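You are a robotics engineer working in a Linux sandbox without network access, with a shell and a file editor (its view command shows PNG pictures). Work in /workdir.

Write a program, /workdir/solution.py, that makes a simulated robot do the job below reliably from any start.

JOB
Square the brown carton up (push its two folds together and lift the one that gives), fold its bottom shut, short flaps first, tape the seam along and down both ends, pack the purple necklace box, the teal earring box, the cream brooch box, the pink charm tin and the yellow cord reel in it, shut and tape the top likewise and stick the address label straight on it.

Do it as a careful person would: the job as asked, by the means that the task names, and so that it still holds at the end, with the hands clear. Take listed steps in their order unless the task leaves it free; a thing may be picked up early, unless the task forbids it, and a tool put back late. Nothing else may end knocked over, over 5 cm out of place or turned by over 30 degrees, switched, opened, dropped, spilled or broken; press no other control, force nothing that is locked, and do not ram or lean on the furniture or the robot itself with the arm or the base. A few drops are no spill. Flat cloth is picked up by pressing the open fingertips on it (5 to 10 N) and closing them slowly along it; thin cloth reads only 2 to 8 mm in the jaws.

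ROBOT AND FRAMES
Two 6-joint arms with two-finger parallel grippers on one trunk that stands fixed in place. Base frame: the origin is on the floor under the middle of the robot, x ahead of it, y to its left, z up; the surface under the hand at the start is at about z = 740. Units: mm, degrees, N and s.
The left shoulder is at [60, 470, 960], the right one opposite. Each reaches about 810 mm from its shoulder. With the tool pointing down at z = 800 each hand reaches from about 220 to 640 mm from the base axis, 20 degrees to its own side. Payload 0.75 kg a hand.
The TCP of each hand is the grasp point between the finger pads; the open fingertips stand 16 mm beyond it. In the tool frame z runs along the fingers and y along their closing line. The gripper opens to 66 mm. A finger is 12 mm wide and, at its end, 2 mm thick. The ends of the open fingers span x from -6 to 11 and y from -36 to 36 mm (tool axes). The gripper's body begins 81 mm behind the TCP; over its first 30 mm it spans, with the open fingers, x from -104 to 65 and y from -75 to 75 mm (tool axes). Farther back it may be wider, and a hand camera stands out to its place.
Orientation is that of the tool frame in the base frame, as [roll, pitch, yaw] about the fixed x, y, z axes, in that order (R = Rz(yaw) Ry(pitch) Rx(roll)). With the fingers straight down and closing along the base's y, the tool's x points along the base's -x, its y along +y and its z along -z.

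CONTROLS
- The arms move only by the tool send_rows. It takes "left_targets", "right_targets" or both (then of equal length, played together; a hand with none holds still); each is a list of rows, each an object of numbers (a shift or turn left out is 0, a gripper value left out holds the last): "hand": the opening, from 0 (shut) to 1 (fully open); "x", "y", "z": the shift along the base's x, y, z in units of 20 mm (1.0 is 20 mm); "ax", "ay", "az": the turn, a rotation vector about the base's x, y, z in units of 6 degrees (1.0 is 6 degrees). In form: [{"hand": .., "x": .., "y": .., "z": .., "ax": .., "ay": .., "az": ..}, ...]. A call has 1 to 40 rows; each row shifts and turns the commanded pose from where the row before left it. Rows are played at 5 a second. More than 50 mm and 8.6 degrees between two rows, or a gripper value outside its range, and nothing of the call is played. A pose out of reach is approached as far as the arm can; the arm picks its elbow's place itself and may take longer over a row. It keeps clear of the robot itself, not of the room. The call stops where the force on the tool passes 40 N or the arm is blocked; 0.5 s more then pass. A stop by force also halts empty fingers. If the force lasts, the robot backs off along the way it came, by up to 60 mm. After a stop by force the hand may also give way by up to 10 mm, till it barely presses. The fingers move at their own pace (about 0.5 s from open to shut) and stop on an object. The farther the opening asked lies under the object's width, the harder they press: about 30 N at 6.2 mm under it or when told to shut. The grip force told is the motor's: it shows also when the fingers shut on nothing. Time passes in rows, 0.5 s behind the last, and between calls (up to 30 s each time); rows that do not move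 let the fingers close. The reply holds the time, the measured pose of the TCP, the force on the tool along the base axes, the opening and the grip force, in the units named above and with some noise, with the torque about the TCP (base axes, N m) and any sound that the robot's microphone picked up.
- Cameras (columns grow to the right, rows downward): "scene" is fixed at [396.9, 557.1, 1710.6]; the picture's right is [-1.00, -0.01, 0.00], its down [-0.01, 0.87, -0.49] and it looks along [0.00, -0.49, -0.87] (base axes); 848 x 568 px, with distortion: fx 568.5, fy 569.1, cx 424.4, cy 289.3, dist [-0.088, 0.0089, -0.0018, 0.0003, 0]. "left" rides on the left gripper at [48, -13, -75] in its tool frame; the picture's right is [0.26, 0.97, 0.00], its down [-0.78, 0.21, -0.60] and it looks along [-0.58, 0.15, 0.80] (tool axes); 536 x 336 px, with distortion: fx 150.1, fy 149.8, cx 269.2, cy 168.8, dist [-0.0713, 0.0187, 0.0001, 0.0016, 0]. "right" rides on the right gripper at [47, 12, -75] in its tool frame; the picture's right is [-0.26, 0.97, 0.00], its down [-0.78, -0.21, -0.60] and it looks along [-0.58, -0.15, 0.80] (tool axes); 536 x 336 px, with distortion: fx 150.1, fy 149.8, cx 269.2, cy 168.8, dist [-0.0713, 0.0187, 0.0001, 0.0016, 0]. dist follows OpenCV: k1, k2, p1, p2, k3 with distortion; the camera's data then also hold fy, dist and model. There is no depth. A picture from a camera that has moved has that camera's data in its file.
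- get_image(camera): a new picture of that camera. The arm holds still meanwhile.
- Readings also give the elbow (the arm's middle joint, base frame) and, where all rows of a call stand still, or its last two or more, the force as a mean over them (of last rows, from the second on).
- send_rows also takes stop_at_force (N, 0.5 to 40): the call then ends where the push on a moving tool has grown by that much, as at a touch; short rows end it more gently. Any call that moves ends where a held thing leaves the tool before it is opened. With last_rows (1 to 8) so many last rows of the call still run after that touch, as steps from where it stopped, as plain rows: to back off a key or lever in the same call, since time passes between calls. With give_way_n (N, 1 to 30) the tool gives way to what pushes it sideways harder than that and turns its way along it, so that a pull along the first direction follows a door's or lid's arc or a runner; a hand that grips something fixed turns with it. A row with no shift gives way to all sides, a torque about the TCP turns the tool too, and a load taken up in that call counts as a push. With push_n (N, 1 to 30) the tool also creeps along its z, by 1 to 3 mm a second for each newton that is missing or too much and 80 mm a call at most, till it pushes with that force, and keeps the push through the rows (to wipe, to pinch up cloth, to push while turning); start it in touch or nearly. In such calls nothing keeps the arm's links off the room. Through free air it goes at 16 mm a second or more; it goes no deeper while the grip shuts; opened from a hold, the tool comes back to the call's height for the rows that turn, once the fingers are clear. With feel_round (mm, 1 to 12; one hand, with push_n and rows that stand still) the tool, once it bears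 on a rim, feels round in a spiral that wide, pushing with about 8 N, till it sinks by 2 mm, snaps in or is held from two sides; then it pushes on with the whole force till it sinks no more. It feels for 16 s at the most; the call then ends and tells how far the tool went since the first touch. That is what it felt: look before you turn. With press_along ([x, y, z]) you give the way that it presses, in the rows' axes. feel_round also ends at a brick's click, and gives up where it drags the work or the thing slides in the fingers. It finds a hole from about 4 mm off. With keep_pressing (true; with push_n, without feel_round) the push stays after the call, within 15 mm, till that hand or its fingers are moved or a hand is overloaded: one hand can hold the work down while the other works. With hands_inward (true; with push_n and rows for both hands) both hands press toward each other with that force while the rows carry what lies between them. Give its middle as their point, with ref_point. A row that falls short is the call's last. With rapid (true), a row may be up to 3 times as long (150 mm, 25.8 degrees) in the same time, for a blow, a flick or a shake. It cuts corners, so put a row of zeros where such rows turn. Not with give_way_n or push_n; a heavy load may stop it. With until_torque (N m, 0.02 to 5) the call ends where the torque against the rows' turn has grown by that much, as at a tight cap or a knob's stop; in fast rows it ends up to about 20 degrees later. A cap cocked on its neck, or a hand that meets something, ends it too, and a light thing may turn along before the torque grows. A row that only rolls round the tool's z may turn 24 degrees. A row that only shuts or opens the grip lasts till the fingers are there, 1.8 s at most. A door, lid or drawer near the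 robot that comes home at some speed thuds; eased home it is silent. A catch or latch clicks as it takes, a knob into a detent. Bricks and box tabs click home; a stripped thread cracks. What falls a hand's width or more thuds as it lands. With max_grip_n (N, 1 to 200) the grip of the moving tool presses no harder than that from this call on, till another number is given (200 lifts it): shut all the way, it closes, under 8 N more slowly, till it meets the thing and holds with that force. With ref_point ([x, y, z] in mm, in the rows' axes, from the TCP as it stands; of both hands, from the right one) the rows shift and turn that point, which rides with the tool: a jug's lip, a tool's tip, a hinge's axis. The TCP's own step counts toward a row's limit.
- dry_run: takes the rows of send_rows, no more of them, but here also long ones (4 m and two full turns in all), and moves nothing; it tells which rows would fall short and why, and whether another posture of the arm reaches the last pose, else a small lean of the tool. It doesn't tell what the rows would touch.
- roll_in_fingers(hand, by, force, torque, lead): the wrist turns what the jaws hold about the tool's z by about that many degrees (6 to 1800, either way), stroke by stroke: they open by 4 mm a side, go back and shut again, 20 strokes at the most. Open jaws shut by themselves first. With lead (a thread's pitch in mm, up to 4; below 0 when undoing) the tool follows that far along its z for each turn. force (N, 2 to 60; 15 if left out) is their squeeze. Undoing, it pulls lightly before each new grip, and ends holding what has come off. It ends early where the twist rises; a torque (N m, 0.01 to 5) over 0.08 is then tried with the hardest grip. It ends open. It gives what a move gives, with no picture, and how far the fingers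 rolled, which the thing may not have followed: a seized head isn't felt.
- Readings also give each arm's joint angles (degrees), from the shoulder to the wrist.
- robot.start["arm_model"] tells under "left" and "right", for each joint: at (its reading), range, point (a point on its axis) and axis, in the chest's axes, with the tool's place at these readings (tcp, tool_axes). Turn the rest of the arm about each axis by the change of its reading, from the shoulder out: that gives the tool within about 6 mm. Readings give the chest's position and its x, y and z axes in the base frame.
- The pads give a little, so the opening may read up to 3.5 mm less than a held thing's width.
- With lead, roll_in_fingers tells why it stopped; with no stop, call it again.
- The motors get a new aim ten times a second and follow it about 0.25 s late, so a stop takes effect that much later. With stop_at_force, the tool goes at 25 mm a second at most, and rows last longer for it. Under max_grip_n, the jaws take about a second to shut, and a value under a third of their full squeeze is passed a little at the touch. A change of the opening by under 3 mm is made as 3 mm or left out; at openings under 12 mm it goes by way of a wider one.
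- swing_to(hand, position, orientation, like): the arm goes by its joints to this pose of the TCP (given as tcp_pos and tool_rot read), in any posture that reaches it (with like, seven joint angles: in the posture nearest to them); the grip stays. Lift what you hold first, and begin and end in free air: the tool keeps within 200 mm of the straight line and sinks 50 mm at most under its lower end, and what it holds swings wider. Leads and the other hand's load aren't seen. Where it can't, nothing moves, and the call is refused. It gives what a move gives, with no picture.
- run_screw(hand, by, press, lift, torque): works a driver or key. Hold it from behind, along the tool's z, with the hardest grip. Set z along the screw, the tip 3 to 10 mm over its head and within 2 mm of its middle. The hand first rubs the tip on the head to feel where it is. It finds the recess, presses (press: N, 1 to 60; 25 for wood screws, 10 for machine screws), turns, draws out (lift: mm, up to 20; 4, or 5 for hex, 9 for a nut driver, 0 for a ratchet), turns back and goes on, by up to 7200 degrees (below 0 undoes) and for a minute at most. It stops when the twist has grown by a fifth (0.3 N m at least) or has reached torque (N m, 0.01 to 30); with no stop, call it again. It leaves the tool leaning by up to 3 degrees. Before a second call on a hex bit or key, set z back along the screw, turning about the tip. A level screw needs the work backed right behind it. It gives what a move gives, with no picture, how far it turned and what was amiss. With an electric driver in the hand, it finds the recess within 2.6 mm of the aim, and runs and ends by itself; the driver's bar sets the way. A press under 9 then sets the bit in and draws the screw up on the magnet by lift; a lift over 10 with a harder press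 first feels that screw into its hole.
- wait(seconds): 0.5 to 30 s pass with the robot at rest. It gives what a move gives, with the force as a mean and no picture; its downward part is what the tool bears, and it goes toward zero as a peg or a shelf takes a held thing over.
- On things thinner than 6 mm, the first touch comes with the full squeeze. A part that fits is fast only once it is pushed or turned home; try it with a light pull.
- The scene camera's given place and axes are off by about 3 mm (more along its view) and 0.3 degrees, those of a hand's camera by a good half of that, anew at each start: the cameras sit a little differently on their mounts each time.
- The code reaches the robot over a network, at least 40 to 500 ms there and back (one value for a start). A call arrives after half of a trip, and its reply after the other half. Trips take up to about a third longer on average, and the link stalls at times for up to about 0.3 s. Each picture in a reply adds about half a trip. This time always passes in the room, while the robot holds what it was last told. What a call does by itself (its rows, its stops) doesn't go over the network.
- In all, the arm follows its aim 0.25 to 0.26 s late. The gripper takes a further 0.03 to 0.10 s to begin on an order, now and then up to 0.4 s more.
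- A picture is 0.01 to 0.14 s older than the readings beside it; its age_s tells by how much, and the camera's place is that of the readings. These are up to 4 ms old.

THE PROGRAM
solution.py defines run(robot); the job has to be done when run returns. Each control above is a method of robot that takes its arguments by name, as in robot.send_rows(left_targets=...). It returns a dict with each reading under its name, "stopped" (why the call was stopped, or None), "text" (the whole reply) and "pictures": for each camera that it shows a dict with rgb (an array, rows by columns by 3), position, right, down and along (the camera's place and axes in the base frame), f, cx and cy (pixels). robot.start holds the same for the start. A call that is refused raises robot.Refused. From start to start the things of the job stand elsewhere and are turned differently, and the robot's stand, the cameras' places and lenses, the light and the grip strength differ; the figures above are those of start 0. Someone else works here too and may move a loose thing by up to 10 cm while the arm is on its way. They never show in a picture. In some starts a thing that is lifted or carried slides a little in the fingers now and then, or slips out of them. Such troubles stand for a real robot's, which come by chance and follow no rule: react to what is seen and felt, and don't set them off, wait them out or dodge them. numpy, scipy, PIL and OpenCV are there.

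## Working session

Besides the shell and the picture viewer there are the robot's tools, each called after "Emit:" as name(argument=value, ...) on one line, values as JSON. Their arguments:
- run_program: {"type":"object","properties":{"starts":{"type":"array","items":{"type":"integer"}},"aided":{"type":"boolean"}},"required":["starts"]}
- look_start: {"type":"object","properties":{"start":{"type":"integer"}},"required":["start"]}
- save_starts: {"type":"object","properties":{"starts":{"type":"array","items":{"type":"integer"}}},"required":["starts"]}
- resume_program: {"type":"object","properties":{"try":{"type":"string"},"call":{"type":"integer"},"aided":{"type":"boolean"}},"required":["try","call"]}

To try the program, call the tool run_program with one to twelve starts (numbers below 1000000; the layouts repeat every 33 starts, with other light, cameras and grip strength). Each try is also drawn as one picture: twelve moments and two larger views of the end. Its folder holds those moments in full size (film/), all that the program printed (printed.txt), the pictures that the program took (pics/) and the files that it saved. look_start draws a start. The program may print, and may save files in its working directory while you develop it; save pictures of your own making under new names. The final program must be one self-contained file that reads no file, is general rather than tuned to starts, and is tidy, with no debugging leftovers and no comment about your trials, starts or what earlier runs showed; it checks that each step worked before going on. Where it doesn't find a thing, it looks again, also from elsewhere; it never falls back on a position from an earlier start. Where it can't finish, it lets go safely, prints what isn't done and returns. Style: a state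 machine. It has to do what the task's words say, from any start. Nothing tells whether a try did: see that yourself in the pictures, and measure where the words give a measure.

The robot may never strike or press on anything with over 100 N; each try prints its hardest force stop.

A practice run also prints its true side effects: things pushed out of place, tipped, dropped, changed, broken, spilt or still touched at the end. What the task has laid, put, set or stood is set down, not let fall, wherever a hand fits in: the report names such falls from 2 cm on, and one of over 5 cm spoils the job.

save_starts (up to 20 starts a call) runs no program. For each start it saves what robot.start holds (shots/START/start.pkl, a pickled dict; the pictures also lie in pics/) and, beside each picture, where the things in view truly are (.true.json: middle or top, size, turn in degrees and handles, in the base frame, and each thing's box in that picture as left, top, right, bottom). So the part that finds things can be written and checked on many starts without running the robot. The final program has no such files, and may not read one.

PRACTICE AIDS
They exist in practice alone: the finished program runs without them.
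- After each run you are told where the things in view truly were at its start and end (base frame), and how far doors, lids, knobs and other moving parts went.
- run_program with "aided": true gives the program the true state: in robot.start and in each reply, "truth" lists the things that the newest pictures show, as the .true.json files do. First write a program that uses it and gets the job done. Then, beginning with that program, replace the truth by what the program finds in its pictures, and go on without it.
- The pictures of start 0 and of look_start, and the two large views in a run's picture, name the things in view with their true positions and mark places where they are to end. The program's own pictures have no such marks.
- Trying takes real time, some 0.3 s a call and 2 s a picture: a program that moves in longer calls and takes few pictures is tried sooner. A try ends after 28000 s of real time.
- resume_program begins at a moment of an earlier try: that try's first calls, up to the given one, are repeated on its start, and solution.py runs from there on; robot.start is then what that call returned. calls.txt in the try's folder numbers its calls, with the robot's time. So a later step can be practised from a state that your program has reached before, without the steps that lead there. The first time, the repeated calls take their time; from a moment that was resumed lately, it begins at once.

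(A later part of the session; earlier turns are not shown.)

```bash
cd /workdir; sed -n 760,1030p src/job.py; ls runs/116_start70/pics | sed -n '1,5p;100,110p'; cat runs/116_start70/pics/$(ls runs/116_start70/pics | grep json | sed -n 50p)
```

```text
        hands.move(**withdrawn(poses[-1], 20), push=squeezing(poses[-1], 0), step=4)
        return "check"

    def stand_upright(self):
        places = [PACKING + by for by in ((0, 0), (-8, 8), (0, -15), (0, -30), (0, -45), (0, -60), (0, -75))]
        self.upend(TOP, LONG, [standing(place, SEAM + 180 * (self.carton.T[2, 0] < 0), TOP) for place in places], [-55, -70, 55])
        self.packing = self.carton.T[:2, 3]
        return "check"

    def spread(self):
        """Bends both long flaps far outward, so that they stay open wide enough for the hand."""
        hands, carton = self.hands, self.carton
        walls = {side: carton.facing(Y * SIDE[side], LONG) for side in SIDE}
        outward = {side: carton.wall(wall)[:3, 1] for side, wall in walls.items()}

        def at(out, up, lean=25):
            return {side: fingertips(apply(carton.flap(TOP, wall, 0), (0, out, up)), aim(leaning(outward[side], lean), x=-seam_frame(carton)[:3, 0]))
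                    for side, wall in walls.items()}

        def arc(start, end):
            return [at(55 * sind(a) - 3 * cosd(a), 55 * cosd(a) + 3 * sind(a), np.interp(a, (45, 100), (22, 10))) for a in np.linspace(start, end, 6)]

        self.approach(at(-26, 110), 0)
        hands.free(**at(-26, 60), step=12)
        hands.move(**together([at(0, 54), at(37, 41)]), step=6, push={side: way * 4 for side, way in outward.items()}, rest=0)
        hands.move(**together(arc(45, 118)), step=8, push={side: -Z * 4 for side in SIDE}, rest=35)
        hands.move(**together(arc(118, 55)), step=12, push={side: 0 * Z for side in SIDE}, rest=0)
        hands.move(**lifted(self.goals(), 70))
        self.expect(**{wall: -66.0 for wall in LONG})
        return "check"

    def pick(self, thing, grip):
        """The left hand takes one of the goods and lifts it."""
        hands, arm = self.hands, self.arm["left"]
        hands.travel(left=shifted(grip, Z * 55), jaws={"left": OPEN})
        self.still_there("left", thing)
        hands.free(left=shifted(grip, Z * 22), step=12)
        if abs(grip[2, 1]) > 0.2:        # the upper finger gets a hold only with the lower one right down
            hands.touch(-Z, 24, left=shifted(grip, Z * 10))
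            hands.move(left=shifted(grip, Z * (arm.at[2, 3] + 0.5 - grip[2, 3])), step=4)
        else:
            hands.move(left=grip, step=6)
        if apply(arm.at, fingers(OPEN))[:, 2].min() > thing.T[2, 3] + thing.parts[0].half[2] - 4:
            raise Trouble(f"a finger has come down on the {thing.name}")
        self.seize(2 * thing.parts[0].half[np.abs(grip[:3, 1] @ thing.T[:3, :2]).argmax()], "left", max_grip_n=14, rest=6)
        self.homes[thing.name] = thing.T
        arm.opening, arm.load, arm.hold = arm.jaws, thing, inv(arm.at) @ thing.T
        hands.move(left=shifted(grip, Z * 55), step=12)
        self.still_holding("left")

    def put(self, way, opening):
        """The left hand takes what it holds down along some poses, lets go and comes back."""
        hands, arm = self.hands, self.arm["left"]
        hands.move(left=way[0], step=12)
        hands.free(left=way[1], step=12)
        hands.move(left=way[2:], step=7)
        self.still_holding("left")
        if arm.at[2, 3] > way[-1][2, 3] + 10:
            raise Trouble(f"the {arm.load.name} does not go down")
        arm.load.T, arm.load = arm.at @ arm.hold, None
        hands.grip(left=opening, max_grip_n=200)
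        hands.move(left=way[::-1], step=12)

    def set_down(self, T):
        arm = self.arm["left"]
        self.hands.travel(left=shifted(T @ inv(arm.hold), Z * 56), step=35)
        self.still_holding("left")
        self.eyes.held("left")
        self.put([shifted(T @ inv(arm.hold), Z * up) for up in (56, 23, 1)], OPEN)

    def way_in(self, name, tilt, sign):
        """The poses that take one of the goods to its place in the carton, clear of where the short flaps will swing."""
        seam, (along, across, up) = seam_frame(self.carton), SLOTS[name]
        tip = FLOOR + up + 2 * SHAPES[name][0].half[2] - 8 - seam[2, 3]
        R = aim(-Z, x=Y * sign) @ rot(Y, tilt)
        return [seam @ fingertips((along * share, across, max(tip, z)), R) for share, z in ((0.4, 55), (0.4, 15), (0.4, -15), (1, -40), (1, -99))]

    def take_goods(self):
        """Picks up the next of the goods, with a grip that leaves room to set it down in the carton."""
        name = GOODS[len(self.packed)]
        thing = self.sight("left", name, lambda thing: self.overlook("left", thing))
        half = thing.parts[0].half

        def grip(yaw, tilt):
            return thing.T @ fingertips(Z * (half[2] - 10), rot(Z, yaw) @ aim(-Z, x=X) @ rot(Y, tilt))

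        yaws = range(0, 360, 30) if thing.parts[0].drum else (0, 180)
        taking = {(yaw, tilt): self.room_to_take(thing, grip(yaw, tilt)) for yaw in yaws for tilt in (0, 10, -10)}
        if max(taking.values()) < 3:
            if np.all(np.abs(apply(inv(self.carton.T), thing.T[:3, 3])) < (LENGTH / 2, WIDTH / 2, HEIGHT / 2)):
                self.packed.append(name)
                return "check"
            return self.bring_near(thing)
        putting = {(tilt, sign): self.rate({"left": self.way_in(name, tilt, sign)}, GOODS + ("bottom flap", "table"), 2 * half[1] + 8) + 3
                   for tilt in (0, 10, -10) for sign in (1, -1)}
        yaw, tilt, sign = self.choose([(yaw, tilt, sign) for tilt, sign in putting for yaw in yaws],
                                      lambda choice: min(taking[choice[:2]], putting[choice[1:]]), 8)
        self.stowing = tilt, sign, inv(grip(yaw, tilt)) @ thing.T
        self.pick(thing, grip(yaw, tilt))
        return "stow_goods"

    def stow_goods(self):
        """Sets what the left hand holds down in the carton."""
        arm, (tilt, sign, meant) = self.arm["left"], self.stowing
        name = arm.load.name
        self.hands.travel(left=self.way_in(name, tilt, sign)[0], step=35)
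        self.still_standing()
        self.eyes.held("left")
        self.still_holding("left")
        if gap(meant, arm.hold)[0] > 15 or meant[:3, 2] @ arm.hold[:3, 2] < cosd(15):
            return "shift_goods"
        slip = (meant - arm.hold)[:3, 3] * [1, 0, 1]
        self.put([T @ pose(slip) for T in self.way_in(name, tilt, sign)], 2 * SHAPES[name][0].half[1] + 8)
        self.packed.append(name)
        return "check"

    def room_to_take(self, thing, grip):
        return self.rate({"left": [shifted(grip, Z * 55), grip]}, (thing.name, "board", "table"), OPEN)

    def bring_near(self, thing):
        """Takes one of the goods that lies too far off with the hand leaning back, and sets it down within reach."""
        box, middle = thing.parts[0], thing.T[:3, 3]
        back = level(shoulder("left") - middle)
        turns = range(0, 360, 30) if box.drum else range(0, 360, 90 if 2 * box.half[0] < 58 else 180)
        grips = []
        for lean, turn, along in itertools.product((15, 20, 25, 30, 35), turns, (0, 25, -25) if box.half[0] > 50 else (0,)):
            R = aim(leaning(back, lean), x=rot(Z, turn) @ thing.T[:3, 0])
            if abs(R[2, 1]) < sind(23):
                grips.append(fingertips(apply(thing.T, (along, 0, box.half[2] - 11 - 10 * abs(R[2, 1]))), R))
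        grip, room = best(sorted(grips, key=lambda T: abs(T[2, 1])), lambda T: self.room_to_take(thing, T), 4)
        if room < -4:
            raise Trouble(f"the {thing.name} lies out of reach")

        def spot(x, y):
            T = pose((x, y, 0), thing.T[:3, :3])
            ground = self.room.ground(box.moved(T))
            return ground and shifted(T, Z * (ground + box.half[2]))

        def rate(T):
            moved = T @ inv(thing.T)
            return min(self.room.space([box.moved(T)], (thing.name, "board")) - 15, self.room_to_take(thing, moved @ grip),
                       self.room.inset("table", box.moved(T).frame()).min() - 10,
                       max(self.room_to_take(thing, T @ fingertips(Z * (box.half[2] - 10), aim(-Z, x=X * sign))) for sign in (1, -1)))

        spots = [T for x in range(320, 560, 30) for y in range(200, 480, 30) if (T := spot(x, y)) is not None]
        goal = best(sorted(spots, key=lambda T: gap(T, thing.T)[0]), rate, 15)[0]
        self.note("bring near", thing.name, grip[2, :3], room, goal[:3, 3], rate(goal))
        self.stowing = None
        self.pick(thing, grip)
        self.homes[thing.name] = goal
        return "shift_goods"

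    def shift_goods(self):
        """Sets what the left hand holds down on the table, to take it anew."""
        self.set_down(self.homes[self.arm["left"].load.name])
        return "check"

    # ------------------------------------------------------------ labelling

    def fetch_label(self):
        """Pinches the end of the label that stands out from the feeder, and peels it off."""
        hands = self.hands
        label = self.sight("right", "label", lambda label: self.overlook("right", label))

        def way(choice):
            under = label.T @ scooping(*choice, 0, 7)
            grip = label.T @ scooping(*choice, choice[0], SCOOP / 2)
            return ([backed(under, 45), under] + [label.T @ scooping(*choice, bend) for bend in np.linspace(0, choice[0], 4)]
                    + [grip, shifted(grip, label.T[:3, :3] @ vec(-8, 0, 20)), shifted(grip, Z * 90)])

        choices = [(pitch, slant, sign) for slants in ((-25, -35, -15, -45, 0, -55), (25, 45)) for pitch in (45, 50, 55, 62, 70)
                   for slant in slants for sign in (-1, 1)]
        choice = self.choose(choices, lambda choice: self.rate({"right": way(choice)}, ("label", "feeder"), SCOOP), 6)
        near, *scoop, grip, peeled, up = way(choice)
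        hands.travel(right=near, jaws={"right": SCOOP})
        self.still_there("right", label)
        hands.free(right=backed(scoop[0], 25), step=10)
        hands.move(right=scoop[0], step=6)
        hands.move(right=scoop[1:], step=3)
        hands.move(right=grip, jaws={"right": 0}, step=2.5, rest=0, in_step=True)
        hands.grip(right=0)
        hands.move(right=[peeled, up], step=6)
        if self.eyes.coloured(self.eyes.look("right"), "label", label.T) > 0.35:
            raise Trouble("the label is still on the feeder")
        self.pinched, self.labelled = inv(pinch(*choice[1:])), False
        return "lay_label"

    def dabbing(self, side, place, points, boxes=()):
        """A stance in which a hand reaches some points over the label past some boxes, and the room that it has."""
        stances = [(toward, lean, sign) for toward in (0, 45, -45, 180, 135, -135) for lean in (22, 30, 15) for sign in (1, -1)]
        boxes = self.room.boxes(("carton", "label")) + list(boxes)
        return best(stances, lambda stance: self.room.rate({side: [place @ dab(*point, *stance) for point in points]}, (), 36, boxes), 6)

    def label_turned(self, droop):
        """Measures how the label sits between the fingers, and tells by how much it has turned there."""
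        arm, before = self.arm["right"], self.pinched
        if (T := self.eyes.hanging(self.eyes.look("scene", "left"), arm.at @ before, droop)) is not None:
            self.pinched = inv(arm.at) @ T
        return gap(before, self.pinched)[1]

    def lay_label(self):
        """Lets the label's hanging end touch the carton, straight along the seam, and lowers the rest."""
        hands, arm, seam = self.hands, self.arm["right"], seam_frame(self.carton)

        def way(place):
            return [place @ T @ inv(self.pinched) for T in (shifted(laying(70), Z * 40), *map(laying, (70, 55, 40, 24)))]

        def rate(place):
            poses = way(place)
            room = self.rate({"right": poses + [shifted(poses[-1], place[:3, :3] @ by) for by in WITHDRAWAL]}, ("label",), 0)
            return room if room < -100 else min(room, self.dabbing("left", place, PIN, body(arm, arm.solve(poses[-1])))[1])

        places = [seam @ pose(Y * 30 * side, rot(Z, turn)) for side, turn in ((1, 180), (-1, 180), (0, 90), (1, 0), (-1, 0))]
        place = best(places, rate, 4)[0]
        self.note((inv(seam) @ place)[:2, 3], np.array([rate(place) for place in places]))
        arm.load, arm.hold = Thing("label", place, [Box(np.eye(4), (120, 100, 50))]), self.pinched
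        hands.travel(right=way(place)[0], step=25, but=("label",))
        self.still_standing()
        arm.load = None
        patient = self.tries[self.stage] < 4
        if self.label_turned(12) > 8 and patient:
            return "lay_label"
        poses = way(place)
        for T in poses[1:]:
            hands.free(right=T, step=6)
        if self.label_turned(-14) > 5 and patient:
            hands.move(right=poses[::-1], step=8)
            return "lay_label"
        self.label_place = place
        return "pin_label"

    def pin_label(self):
        """The left hand pins the label's far end down while the right lets go."""
        hands, arm, place = self.hands, self.arm["right"], self.label_place
        stance = self.dabbing("left", place, PIN, body(arm))[0]
        above, near, on = (place @ dab(*point, *stance) for point in PIN)
        hands.travel(left=above, jaws={"left": 36}, but=("label",))
        hands.free(left=near, step=10)
        hands.move(left=on, step=4, rest=0)
        self.pinched = None
        hands.move(push={"left": -Z * 14}, least=4)
        hands.move(right=shifted(arm.goal, Z * 3), jaws={"right": 16}, rest=4)
        hands.move(right=[shifted(arm.goal, place[:3, :3] @ by) for by in WITHDRAWAL], step=4)
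        hands.move(left=shifted(self.arm["left"].goal, Z * 50), push={"left": 0 * Z}, step=10)
        return "check"

    def smooth_label(self):
        """A hand dabs the label down from end to end; wiping would drag the carton."""
        hands, points = self.hands, [(along, up) for along in (DABS[0], DABS[-1]) for up in (0, 45)]
        stances = {side: self.dabbing(side, self.label_place, points, body(self.arm[other(side)])) for side in SIDE}
        side = self.choose(("left", "right"), lambda side: stances[side][1], 6)

        def on(along, up):
            return self.label_place @ dab(along, up, *stances[side][0])

        self.approach({side: on(DABS[0], 45)}, 36)
        for along in DABS:
            hands.move(**{side: [on(along, 12), on(along, 0)]}, step=10, rest=0)
            hands.move(push={side: -Z * 12}, least=3)
            hands.move(**{side: on(along, 12)}, push={side: 0 * Z}, step=6, rest=0)
        hands.move(**{side: on(DABS[-1], 45)}, step=10)
        self.labelled = True
        return "check"


def run(robot):
    hands = Mover(robot)
    job = Job(hands, Eyes(hands))
    while job.state:
        job.step()
000_left.json
000_left.png
000_right.json
000_right.png
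000_scene.json
137_scene.png
138_left.json
138_left.png
139_right.json
139_right.png
173_scene.json
173_scene.png
174_left.json
174_left.png
175_right.json
175_right.png
{"position": [312.3, 666.7, 1380.6], "right": [-0.9961, -0.088, 0.0], "down": [-0.0569, 0.6441, -0.7629], "along": [0.0671, -0.7599, -0.6466], "f": 670.5, "cx": 424.4, "cy": 289.3, "fy": 671.2, "dist": [-0.088, 0.0089, -0.0018, 0.0003, 0], "model": "radial", "age_s": 0.08}
```

```bash
cd /workdir; cat src/dev.py; cat exp/vt.py; cat mont.py
```

```text
"""Development helpers: resumable state, truth, printing."""
import pickle, os, time, json, sys, traceback
from job import *
from scipy.optimize import least_squares
np.set_printoptions(precision=1, suppress=True, linewidth=200, legacy='1.25')
NAMES = {'purple necklace box':'necklace box','teal earring box':'earring box','cream brooch box':'brooch box','pink charm tin':'charm tin','yellow cord reel':'cord reel','grey project board':'board','red tape gun':'gun','address label':'label'}
fm = lambda v, m='%.0f': ','.join(m % x for x in np.ravel(v))
def key(r):
    return '/workdir/states/%s_%s_%s.pkl' % (r['t'], '_'.join(map(str, r['left_tcp_pos'])), '_'.join(map(str, r['right_tcp_pos'])))
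def nearest(r):
    want = np.array([r['t'], *r['left_tcp_pos'], *r['right_tcp_pos']]); c = []
    for f in os.listdir('/workdir/states'):
        d = np.abs(np.array(f[:-4].split('_'), float) - want)
        if d[0] < 0.35 and d[1:].max() < 1.2: c.append((round(d[0], 1) + (d[1:].max() > 0.55), -os.path.getmtime('/workdir/states/' + f), f))
    return '/workdir/states/' + min(c)[2]
def txt(a):
    if isinstance(a, dict): return '{' + ' '.join(f'{str(k)[:1]}:{txt(v)}' for k, v in a.items()) + '}'
    if isinstance(a, np.ndarray): return fm(a, '%.1f')
    if isinstance(a, float): return '%.1f' % a
    return str(a)
class Bot(Mover):
    n = 0
    def __getstate__(s): return {k: v for k, v in s.__dict__.items() if k not in ('robot', 'reply')}
    def call(s, name, **kw):
        s.n += 1
        if not hasattr(s, 'heard'): s.heard = collections.Counter()
        r = super().call(name, **kw)
        for l in r['text'].split('\n'):
            if 'heard' in l and 'rip' not in l: print(f'    [{s.n}]', l)
        return r
    def play(s, *a, **kw):
        r = super().play(*a, **kw)
        if r: print(f'    [{s.n}] STOP', r[:400 if 'FULL' in os.environ else 90])
        return r
    def free(s, left=None, right=None, **kw):
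        try: super().free(left, right, **kw)
        finally:
            for h, w in (('left', left), ('right', right)):
                if w is not None and gap(s.arm[h].at, w[-1] if isinstance(w, list) else w)[0] > 5: s.show('SHORT', h[0])
    def show(s, tag='', hands='lr'):
        out = f'  [{s.n}] {tag}'
        for h in SIDE:
            if h[0] not in hands: continue
            a = s.arm[h]; T = a.at; G = a.goal
            out += f' | {h[0].upper()} p={fm(T[:3,3])} e={fm(T[:3,3]-G[:3,3])} r={fm(to_rotvec(T[:3,:3]@G[:3,:3].T))} F={fm(a.force)} j={a.jaws:.0f}'
        print(out)
def gun_true(t, prior):
    c = np.array(t['centre']); h = np.array(t['handles'][0]) - c
    def res(v):
        R = from_rotvec(v) @ prior[:3, :3]
        return np.r_[R @ vec(-93.2, -17, 0) - h, np.degrees(np.arccos(np.clip(R[2, 2], -1, 1))) - t['tilt'], wrap(heading(R[:, 0]) - t['yaw']) * np.hypot(*R[:2, 0]), v * 0.05]
    return pose(c, from_rotvec(least_squares(res, vec(.1, .1, .1)).x) @ prior[:3, :3])
def carton_true(truth, guess=None):
    if guess is None:
        t = truth['brown carton']; A = rot(Z, t['yaw'] + 180) @ X; guess = Carton(pose(t['centre'], np.column_stack([A, Z, np.cross(A, Z)])))
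    c = guess.copy(); T0 = c.T; obs = []
    for k, t in truth.items():
        if not k.startswith('brown carton') or 'inside' in k: continue
        w = k.split()[2:]
        if not w: obs.append(('wall', 'front', t))
        elif w[1] == 'wall':
            obs.append(('wall', w[0], t)); c.corner = t['now'] if w[0] != 'back' else 180 - t['now']
        else:
            e = TOP if w[1] == 'top' else BOTTOM; c.flaps[e, w[0]] = t['now']; obs.append((e, w[0], t))
    if not obs: return c
    def res(v):
        c.T = pose(T0[:3, 3] + v[:3], from_rotvec(v[3:]) @ T0[:3, :3]); r = [v * 0.003]
        for e, w, t in obs:
            if e == 'wall': r.append(c.wall(w)[:3, 3] - t['centre'])
            else:
                F = c.flap(e, w); r += [F[:3, 3] - t['pivot'], apply(F, Z * FLAP / 2) - t['centre'], 60 * np.cross(F[:3, 0], t['axis'])]
        return np.concatenate(r)
    s = least_squares(res, np.ones(6) * 0.01); r = res(s.x); c.err = np.abs(r[6:]).max()
    return c
def ctxt(c): return f'c={fm(c.T[:3,3])} x={fm(c.T[:3,0],"%.2f")} z={fm(c.T[:3,2],"%.2f")} th={c.corner:.1f} B={fm([c.flaps[BOTTOM,w] for w in WALLS])} T={fm([c.flaps[TOP,w] for w in WALLS])}'
def true_things(truth):
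    out = {}
    for k, t in truth.items():
        if k not in NAMES: continue
        n = NAMES[k]; out[n] = Thing(n, pose(t['centre'], rot(Z, t['yaw'] + 90 * (n == 'label'))), SHAPES[n]); out[n].tilt = t.get('tilt', 0)
        if n == 'label': out['feeder'] = Thing('feeder', out[n].T, SHAPES['feeder'])
    return out
class DevEyes(Eyes):
    truth = {}; all = None; G = np.eye(4)
    def look(s, *cams):
        s.truth = {}; return super().look(*cams)
    def take(s, cam):
        r = s.hands.call('get_image', camera=cam); p = r['pictures'][cam]
        s.truth.update({t['name']: t for t in r.get('truth', [])}); s.all = dict(s.all or {}, **s.truth)
        nm = f'{s.hands.n:04d}{cam[0]}_{s.job.state}'
        cv2.imwrite(nm + '.png', p['rgb'][..., ::-1])
        pickle.dump(dict(pic={k: v for k, v in p.items() if k != 'rgb'}, truth=r.get('truth'), arm=s.hands.arm, things=s.things, error=s.seats[cam], G=s.G, guesses=s.job.guesses), open(nm + '.pkl', 'wb'))
        return View(cam, p, s.arm, s.seats[cam])
    def survey(s, views):
        s.quiet = True; m = super().survey(views); s.quiet = False
        json.dump(s.all, open('layout.json', 'w')); pickle.dump(s.things, open('things.pkl', 'wb'))
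        print('grip', [s.arm[h].squeeze for h in SIDE])
        if s.all and not m:
            th = true_things(s.all); th['carton'] = carton_true(s.all); N = [n for n in th if n not in ('feeder', 'board')]
            A = np.array([th[n].T[:3, 3] for n in N]); B = np.array([s.things[n].T[:3, 3] for n in N])
            x = least_squares(lambda x: (apply(pose((x[0], x[1], 0), rot(Z, x[2])), A) - B)[:, :2].ravel(), [0, 0, 0.1], loss='cauchy').x
            s.G = pose((x[0], x[1], 0), rot(Z, x[2])); print('G', fm(x, '%.1f'), 'errors', ' '.join(fm(d) for d in (B - apply(s.G, A))[:, :2]))
        return m
    quiet = False
    def note(s, kind, *a):
        n = f'    [{s.hands.n}]'
        if kind == 'carton':
            c, share, reach = a
            if c is None: print(n, 'CARTON NOT SEEN'); return
            out = ''
            if 'brown carton' in s.truth or any(k.startswith('brown carton') for k in s.truth):
                t = carton_true(s.truth, c.copy(inv(s.G) @ c.T)); t.T = s.G @ t.T; d = gap(t.T, c.T); e = upper(t); f = [c.flaps[e, w] - t.flaps[e, w] for w in WALLS]
                if d[0] > 4 or d[1] > 2 or abs(t.corner - c.corner) > 3 or (s.job.state == 'check' and c.stands() and e not in s.job.taped and np.abs(f).max() > 6): out = f'ERR {fm(c.T[:3,3]-t.T[:3,3])} {d[1]:.0f} th {c.corner-t.corner:.0f} fl {fm(f)}'
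            if out or s.job.state in ('check', 'recover') or gap(c.T, s.things['carton'].T)[0] > 6:
                print(n, f'c={fm(c.T[:3,3])} yaw={heading(c.T[:3,0] if abs(c.T[2,0])<0.7 else c.T[:3,2]):.0f} th={c.corner:.0f} fl={fm([c.flaps[upper(c),w] for w in WALLS])} off=%.0f/%.0f' % gap(c.T, s.things['carton'].T), f'{share:.2f}' + '+' * (reach > 0), out)
        elif kind == 'find':
            name, T, top = a; t = true_things(s.truth).get(name)
            if s.quiet:
                if top < 0.07: print(n, 'weak', name, '%.3f' % top)
            elif T is None: print(n, 'no', name)
            else:
                d = T[:3, 3] - apply(s.G, t.T[:3, 3]) if t else 0 * Z; m = np.linalg.norm(T[:3, 3] - s.things[name].T[:3, 3])
                if np.linalg.norm(d) > 4 or m > 5 or top < 0.06: print(n, name, 'ERR', fm(d), 'moved %.0f' % m, '%.3f' % top)
        elif kind == 'held':
            name, T, share = a; out = ''; arm = s.arm['right' if name == 'gun' else 'left']
            if T is None: print(n, 'HELD NOT SEEN'); return
            if name == 'gun' and 'red tape gun' in s.truth: e = apply(T, ROLLER) - apply(s.G @ gun_true(s.truth['red tape gun'], T), ROLLER)
            elif name in true_things(s.truth): e = T[:3, 3] - apply(s.G, true_things(s.truth)[name].T[:3, 3])
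            else: e = 0 * Z
            d = gap(T, arm.at @ arm.hold)
            if np.abs(e).max() > 5 or d[0] > 9 + 8 * (name == 'gun') or share < 0.22: print(n, 'held', name, 'moved %.0f/%.0f' % d, '%.2f' % share, 'ERR', fm(e))
        elif kind == 'label':
            S = inv(seam_frame(s.things['carton'])); L = S @ a[0]; t = s.truth.get('address label'); out = ''
            if t: out = f"true {fm(apply(S @ s.G, t['centre']))} yaw {wrap(t['yaw'] + heading((S @ s.G)[:3, 0]), 90):.0f} z {fm(t['foot_top_z'])}"
            print(n, 'label', fm(L[:2, 3]), 'yaw %.1f' % wrap(heading(L[:3, 0]), 180), '%.2f' % a[1], out)
        else: print(n, kind, *(('%.2f' % x if isinstance(x, float) else txt(x)) for x in a))
def note(s, *a): print(f'    [{s.hands.n}]', *map(txt, a))
Job.note = note
Job.astray = np.eye(4)
def mark(job):
    """makes a moment that can be resumed"""
    if job.state in ('check', None): return
    job.hands.play({'left': [(job.arm['left'].aimed, job.arm['left'].push)]}, {}); job.eyes.truth = {}
    pickle.dump(job, open(key(job.hands.reply), 'wb'))
    print(f'[{job.hands.n}] t={job.hands.reply["t"]:.0f} {job.state}')
def begin(robot):
    if robot.start['t'] > 0:
        job = pickle.load(open(nearest(robot.start), 'rb')); job.hands.robot = robot; job.hands.reply = robot.start
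        return job
    hands = Bot(robot)
    job = Job(hands, DevEyes(hands)); job.eyes.job = job
    return job
def drive(job, until=()):
    try:
        while job.state and job.state not in until:
            job.step(); mark(job)
    except Exception:
        print(traceback.format_exc()[-700:]); return False
    return True
CAMS = dict(left=([48, -13, -75], [[0.26, 0.97, 0], [-0.78, 0.21, -0.6], [-0.58, 0.15, 0.8]]), right=([47, 12, -75], [[-0.26, 0.97, 0], [-0.78, -0.21, -0.6], [-0.58, -0.15, 0.8]]))
def camera_pose(h, p, target, up=Z, low=22):
    """tool pose with the camera at p, the target `low` degrees above the picture's middle"""
    u, _, vt = np.linalg.svd(np.column_stack(CAMS[h][1])); C = u @ vt @ rot(X, low)
    a = unit(target - p); d = unit(-up + a * (up @ a)); W = np.column_stack([np.cross(d, a), d, a])
    return place(CAMS[h][0], p, W @ C.T)
def trace(job, cams=('scene',), what='carton'):
    """prints the truth after every move"""
    hands = job.hands; play = Bot.play
    def traced(s, *a, **k):
        r = play(s, *a, **k); e = job.eyes; e.truth = {}
        for cam in cams: e.take(cam)
        if what == 'carton' and any(k.startswith('brown') for k in e.truth):
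            trace.c = carton_true(e.truth, getattr(trace, 'c', job.carton)); c = trace.c.copy(e.G @ trace.c.T)
            print('   ', s.n, f'c={fm(c.T[:3,3])} roll={np.degrees(np.arcsin(c.T[2,0])):.0f} tip={np.degrees(np.arcsin(c.T[2,2])):.0f} th={c.corner:.0f} low={min(b.frame(300)[:,2].min() for b in c.boxes()):.0f}', 'tips', *(fm(apply(inv(c.T), apply(s.arm[h].at, EDGE + Y * y)) - apply(inv(c.T), folds(c)[h])) for h in SIDE for y in (33, -33)), 'F', *(fm(s.arm[h].force[1:]) for h in SIDE))
        elif what in e.truth: t = e.truth[what]; print('   ', s.n, t['centre'], t.get('yaw'), t.get('tilt'), t.get('foot_top_z')); s.show()
        return r
    Bot.play = traced
def roller(j, tag=''):
    e = j.eyes; a = j.arm['right']; e.truth = {}; e.take('scene')
    if 'red tape gun' not in e.truth: e.take('right')
    c = carton_true(e.truth, j.carton.copy(inv(e.G) @ j.carton.T)); S = seam_frame(c); T = gun_true(e.truth['red tape gun'], a.at @ a.hold); M = inv(seam_frame(j.carton))
    print(tag, 'goal', fm(apply(M @ a.goal @ a.hold, ROLLER)), 'at', fm(apply(M @ a.at @ a.hold, ROLLER)), 'true', fm(apply(inv(S) @ T, ROLLER)), 'play', fm(to_rotvec((inv(a.at @ a.hold) @ e.G @ T)[:3, :3])), 'carton', fm((M @ e.G @ S)[:2, 3]), 'F', fm(M[:3, :3] @ a.force), 'rips', j.hands.heard['rip'])
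import sys,glob; sys.path[:0]=['/workdir/src','/workdir/exp']
from dev import *
from sight import *
from edges import *
import __main__
def load(f,cal=True):
    d=pickle.load(open(f,'rb')); cam={'s':'scene','l':'left','r':'right'}[os.path.basename(f)[4]]
    if 'rgb' not in d['pic']: d['pic']['rgb']=cv2.imread(f[:-4]+'.png')[...,::-1]
    e=d.get('error',np.zeros(6)); c=os.path.dirname(f)+'/cal.pkl'
    for h in SIDE: d['arm'][h].stand=getattr(d['arm'][h],'stand',np.eye(4))
    if cal and os.path.exists(c):
        r=os.path.dirname(f)+'/ref.pkl'
        o,E,*G=pickle.load(open(r if os.path.exists(r) else c,'rb')); e=E[cam]
        for h in SIDE: d['arm'][h].offsets=o[h]; d['arm'][h].stand=inv(G[0]) if G else np.eye(4)
    v=View(cam,d['pic'],d['arm'],e); v.name=os.path.basename(f)[:-4]; v.d=d; v.truth={t['name']:t for t in d['truth'] or []}
    return v
def views(run,pat='0*',cal=True): return [load(f,cal) for f in sorted(glob.glob(f'/workdir/runs/{run}/{pat}.pkl'))]
def sheet(ims,cols=4,scale=1,name='m'):
    ims=[cv2.resize(np.clip(i,0,255).astype(np.uint8),None,fx=scale,fy=scale,interpolation=cv2.INTER_CUBIC if scale>=1 else cv2.INTER_AREA) for i in ims]
    h=max(i.shape[0] for i in ims); w=max(i.shape[1] for i in ims); W=np.zeros((-(-len(ims)//cols)*h,cols*w,3),np.uint8)
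    for k,i in enumerate(ims): W[k//cols*h:k//cols*h+i.shape[0],k%cols*w:k%cols*w+i.shape[1]]=i if i.ndim==3 else i[...,None]
    cv2.imwrite(f'/workdir/v/{name}.png',W[...,::-1])
def masked(v):
    im=v.rgb.copy(); im[v.free==0]=im[v.free==0]*0.8+[0,50,0]; return im
def overlay(v,boxes,others=(),scale=3,step=4,crop=True,color=(0,255,0),im=None,pad=15):
    im=cv2.resize(v.rgb,None,fx=scale,fy=scale,interpolation=cv2.INTER_CUBIC) if im is None else im
    P=np.vstack([apply(b.T,unit_edges(tuple(np.round(2*b.half/step).astype(int)),b.drum)[:8*int(np.round(2*b.half/step).sum()) if not b.drum else 6*int(np.round(2*b.half[0]/step)),0]*b.half) for b in boxes]); hid=np.any([b.hides(v.T[:3,3],P) for b in list(boxes)+list(others)],0)
    uv=v.project(P[~hid]) if (~hid).any() else np.zeros((0,2))
    uv=uv[v.sees(uv[None])[0]] if len(uv) else uv
    for p in (uv+0.5)*scale-0.5: cv2.circle(im,(int(round(p[0])),int(round(p[1]))),0 if scale<3 else 1,color,-1)
    if crop and len(uv):
        a=np.maximum((uv.min(0)-pad)*scale,0).astype(int); b=((uv.max(0)+pad)*scale).astype(int); im=im[a[1]:b[1],a[0]:b[0]]
    return im
def fitto(im,w,h):
    s=min(w/im.shape[1],h/im.shape[0]); return cv2.resize(im,None,fx=s,fy=s,interpolation=cv2.INTER_AREA)
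def state(run,call):
    t=float([l.split()[1] for l in open(f'/workdir/runs/{run}/calls.txt') if l.split()[0]==str(call)][0])
    lo=os.path.getmtime(f'/workdir/runs/{run}/solution.py')-6000
    fs=[f for f in glob.glob('/workdir/states/*.pkl') if abs(float(os.path.basename(f).split('_')[0])-t)<0.5]
    js=[j for j in (pickle.load(open(f,'rb')) for f in sorted(fs,key=os.path.getmtime)) if j.hands.n==call]
    return js[-1]
def why(room,ways,but=(),opening=None):
    out={}
    runs={s:[room.arm[s].solve(T) for T in w] for s,w in ways.items()}
    for s,run in runs.items():
        if any(q is None for q in run): out['reach '+s]=[i for i,q in enumerate(run) if q is None]; continue
        Q=np.array(run); e=[room.ease(s,q) for q in Q]; out['ease '+s[0]]=(round(min(e)),int(np.argmin(e)))
        base=room.clearance(s,Q,[],opening); out['self '+s[0]]=(round(base.min()),int(base.argmin()))
        for b in room.boxes(but):
            c=room.clearance(s,Q,[b],opening); c[c>=base]=99; k=b.name+' '+s[0]
            if c.min()<out.get(k,(20,))[0]: out[k]=(round(c.min()),int(c.argmin()))
    if len(runs)==2 and not any(k.startswith('reach') for k in out):
        c=[room.clearance('left',a,body(room.arm['right'],b),opening)[0]/2 for a,b in zip(runs['left'],runs['right'])]; out['arms']=(round(min(c)),int(np.argmin(c)))
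    return {k:v for k,v in out.items() if k.startswith('reach') or v[0]<16}
class Off(Eyes):
    """Eyes on saved pictures"""
    def __init__(s,vs):
        import types
        d=vs[-1].d; s.arm=d['arm']; s.room=Room(s.arm); s.things=s.room.things=d['things']; s.tables={}; s.vs=vs; s.notes=[]; s.G=d.get('G',np.eye(4))
        s.truth={}; [s.truth.update(v.truth) for v in vs]
        for v in vs: s.toned(v)
    def look(s,*c): return s.vs
    def note(s,*a): s.notes.append(a)
def groups(run,pat):
    fs=sorted(glob.glob(f'/workdir/runs/{run}/{pat}.pkl')); out=[]
    for f in fs:
        n=int(os.path.basename(f)[:4])
        if out and n==out[-1][-1][0]+1: out[-1].append((n,f))
        else: out.append([(n,f)])
    return [[f for _,f in g] for g in out]
#!/usr/bin/env python3
"""mont.py out cols scale file[:x0,y0,x1,y1] ..."""
import sys, cv2, numpy as np, os
out, cols, sc = sys.argv[1], int(sys.argv[2]), float(sys.argv[3])
ims=[]
for f in sys.argv[4:]:
    crop=None
    if ':' in f: f,c=f.split(':'); crop=list(map(int,c.split(',')))
    im=cv2.imread(f)
    if im is None: print('missing',f); continue
    if crop: im=im[crop[1]:crop[3],crop[0]:crop[2]]
    im=cv2.resize(im,None,fx=sc,fy=sc,interpolation=cv2.INTER_CUBIC if sc>=1 else cv2.INTER_AREA)
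    cv2.putText(im,os.path.basename(f)[:-4],(4,14),0,0.5,(0,255,255),1)
    ims.append(im)
h=max(i.shape[0] for i in ims); w=max(i.shape[1] for i in ims)
rows=(len(ims)+cols-1)//cols
W=np.zeros((rows*h,cols*w,3),np.uint8)
for k,im in enumerate(ims): W[(k//cols)*h:(k//cols)*h+im.shape[0],(k%cols)*w:(k%cols)*w+im.shape[1]]=im
cv2.imwrite('/workdir/v/'+out+'.png',W)
```

```bash
cd /workdir; ls runs/116_start70/pics | grep scene.png | tr '\n' ' '; python3 mont.py m 6 0.62 $(ls runs/116_start70/pics/*scene.png | awk 'NR>=22 && NR<=57 {print $1":200,60,640,440"}')
```

```text
000_scene.png 017_scene.png 043_scene.png 057_scene.png 063_scene.png 076_scene.png 081_scene.png 109_scene.png 115_scene.png 120_scene.png 132_scene.png 137_scene.png 173_scene.png 180_scene.png 192_scene.png 198_scene.png 223_scene.png 228_scene.png 238_scene.png 243_scene.png 264_scene.png 270_scene.png 274_scene.png 287_scene.png 294_scene.png 299_scene.png 306_scene.png 319_scene.png 327_scene.png 341_scene.png 352_scene.png 357_scene.png 362_scene.png 375_scene.png 381_scene.png 392_scene.png 398_scene.png 409_scene.png 414_scene.png 437_scene.png 444_scene.png 457_scene.png 464_scene.png 477_scene.png 483_scene.png 487_scene.png 500_scene.png 507_scene.png 512_scene.png 519_scene.png 540_scene.png 546_scene.png 560_scene.png 565_scene.png 570_scene.png 590_scene.png 595_scene.png 614_scene.png 619_scene.png 638_scene.png 643_scene.png 662_scene.png 667_scene.png 686_scene.png 
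```

View /workdir/v/m.png

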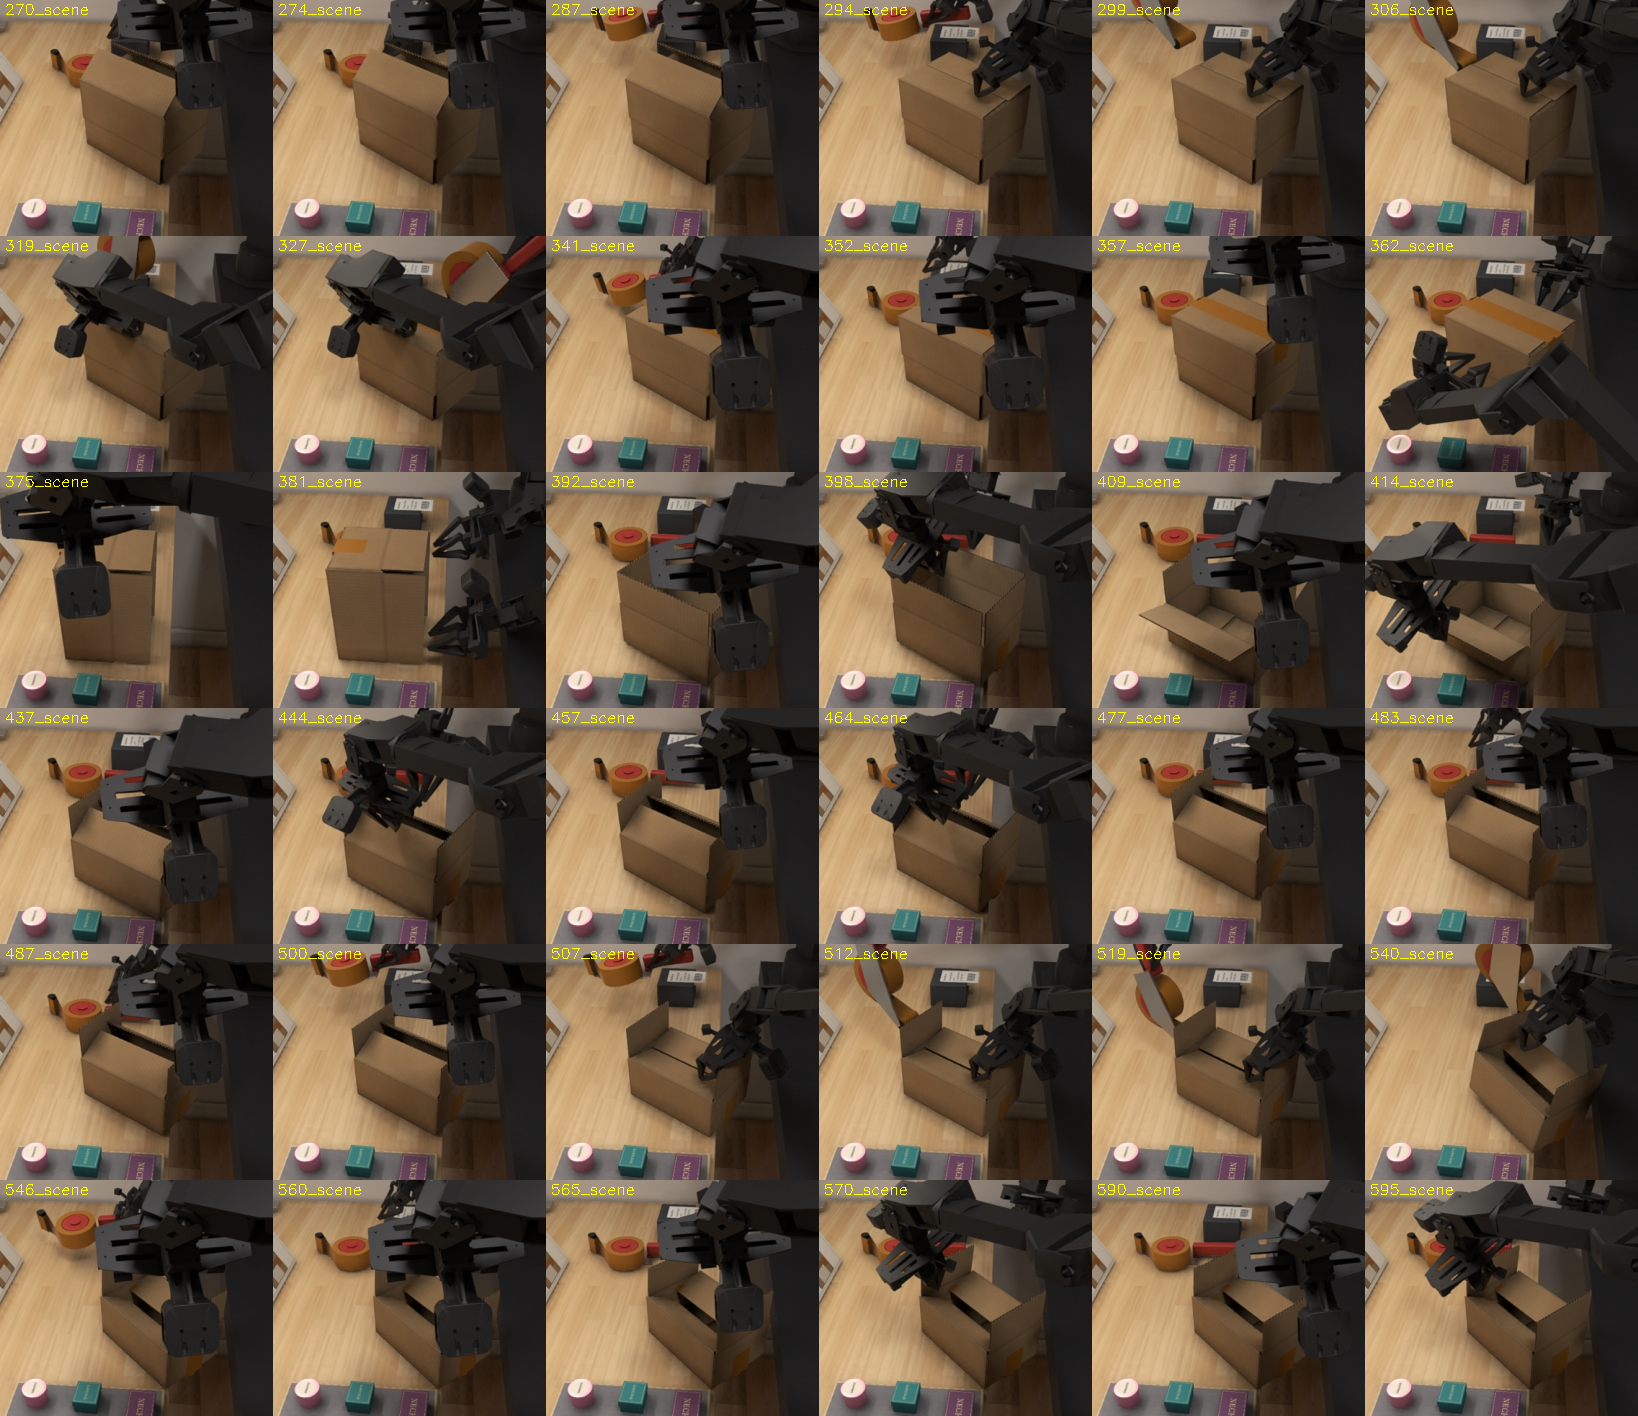

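```bash
cd /workdir; for s in 79 85; do ls runs/116_start$s/pics | grep png | tail -62 | tr '\n' ' '; echo; echo; done
```

```text
824_scene.png 825_right.png 828_scene.png 829_right.png 837_scene.png 838_left.png 839_right.png 842_scene.png 843_left.png 844_right.png 847_scene.png 848_right.png 851_scene.png 852_right.png 864_scene.png 865_left.png 866_right.png 871_scene.png 872_left.png 873_right.png 876_scene.png 877_right.png 880_scene.png 881_left.png 882_right.png 885_scene.png 886_right.png 889_scene.png 890_right.png 898_scene.png 899_left.png 900_right.png 903_scene.png 904_left.png 905_right.png 908_scene.png 909_right.png 912_scene.png 913_right.png 916_scene.png 917_right.png 920_scene.png 921_left.png 922_right.png 931_scene.png 932_left.png 933_right.png 936_scene.png 937_left.png 938_right.png 941_scene.png 942_right.png 945_scene.png 946_right.png 949_scene.png 950_right.png 958_scene.png 959_left.png 960_right.png 963_scene.png 964_left.png 965_right.png 

785_left.png 786_right.png 789_scene.png 790_left.png 791_right.png 794_scene.png 795_right.png 798_scene.png 799_right.png 807_scene.png 808_left.png 809_right.png 812_scene.png 813_left.png 814_right.png 817_scene.png 818_right.png 821_scene.png 822_right.png 825_scene.png 826_right.png 835_right.png 838_scene.png 839_left.png 840_right.png 848_scene.png 849_left.png 850_right.png 853_scene.png 854_left.png 855_right.png 862_scene.png 863_left.png 864_right.png 867_scene.png 868_left.png 869_right.png 871_scene.png 872_left.png 878_scene.png 879_left.png 889_scene.png 890_left.png 891_right.png 894_scene.png 895_right.png 898_scene.png 899_right.png 907_scene.png 908_left.png 909_right.png 912_scene.png 913_left.png 914_right.png 917_scene.png 918_right.png 930_scene.png 931_left.png 932_right.png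 936_scene.png 937_left.png 938_right.png 
```

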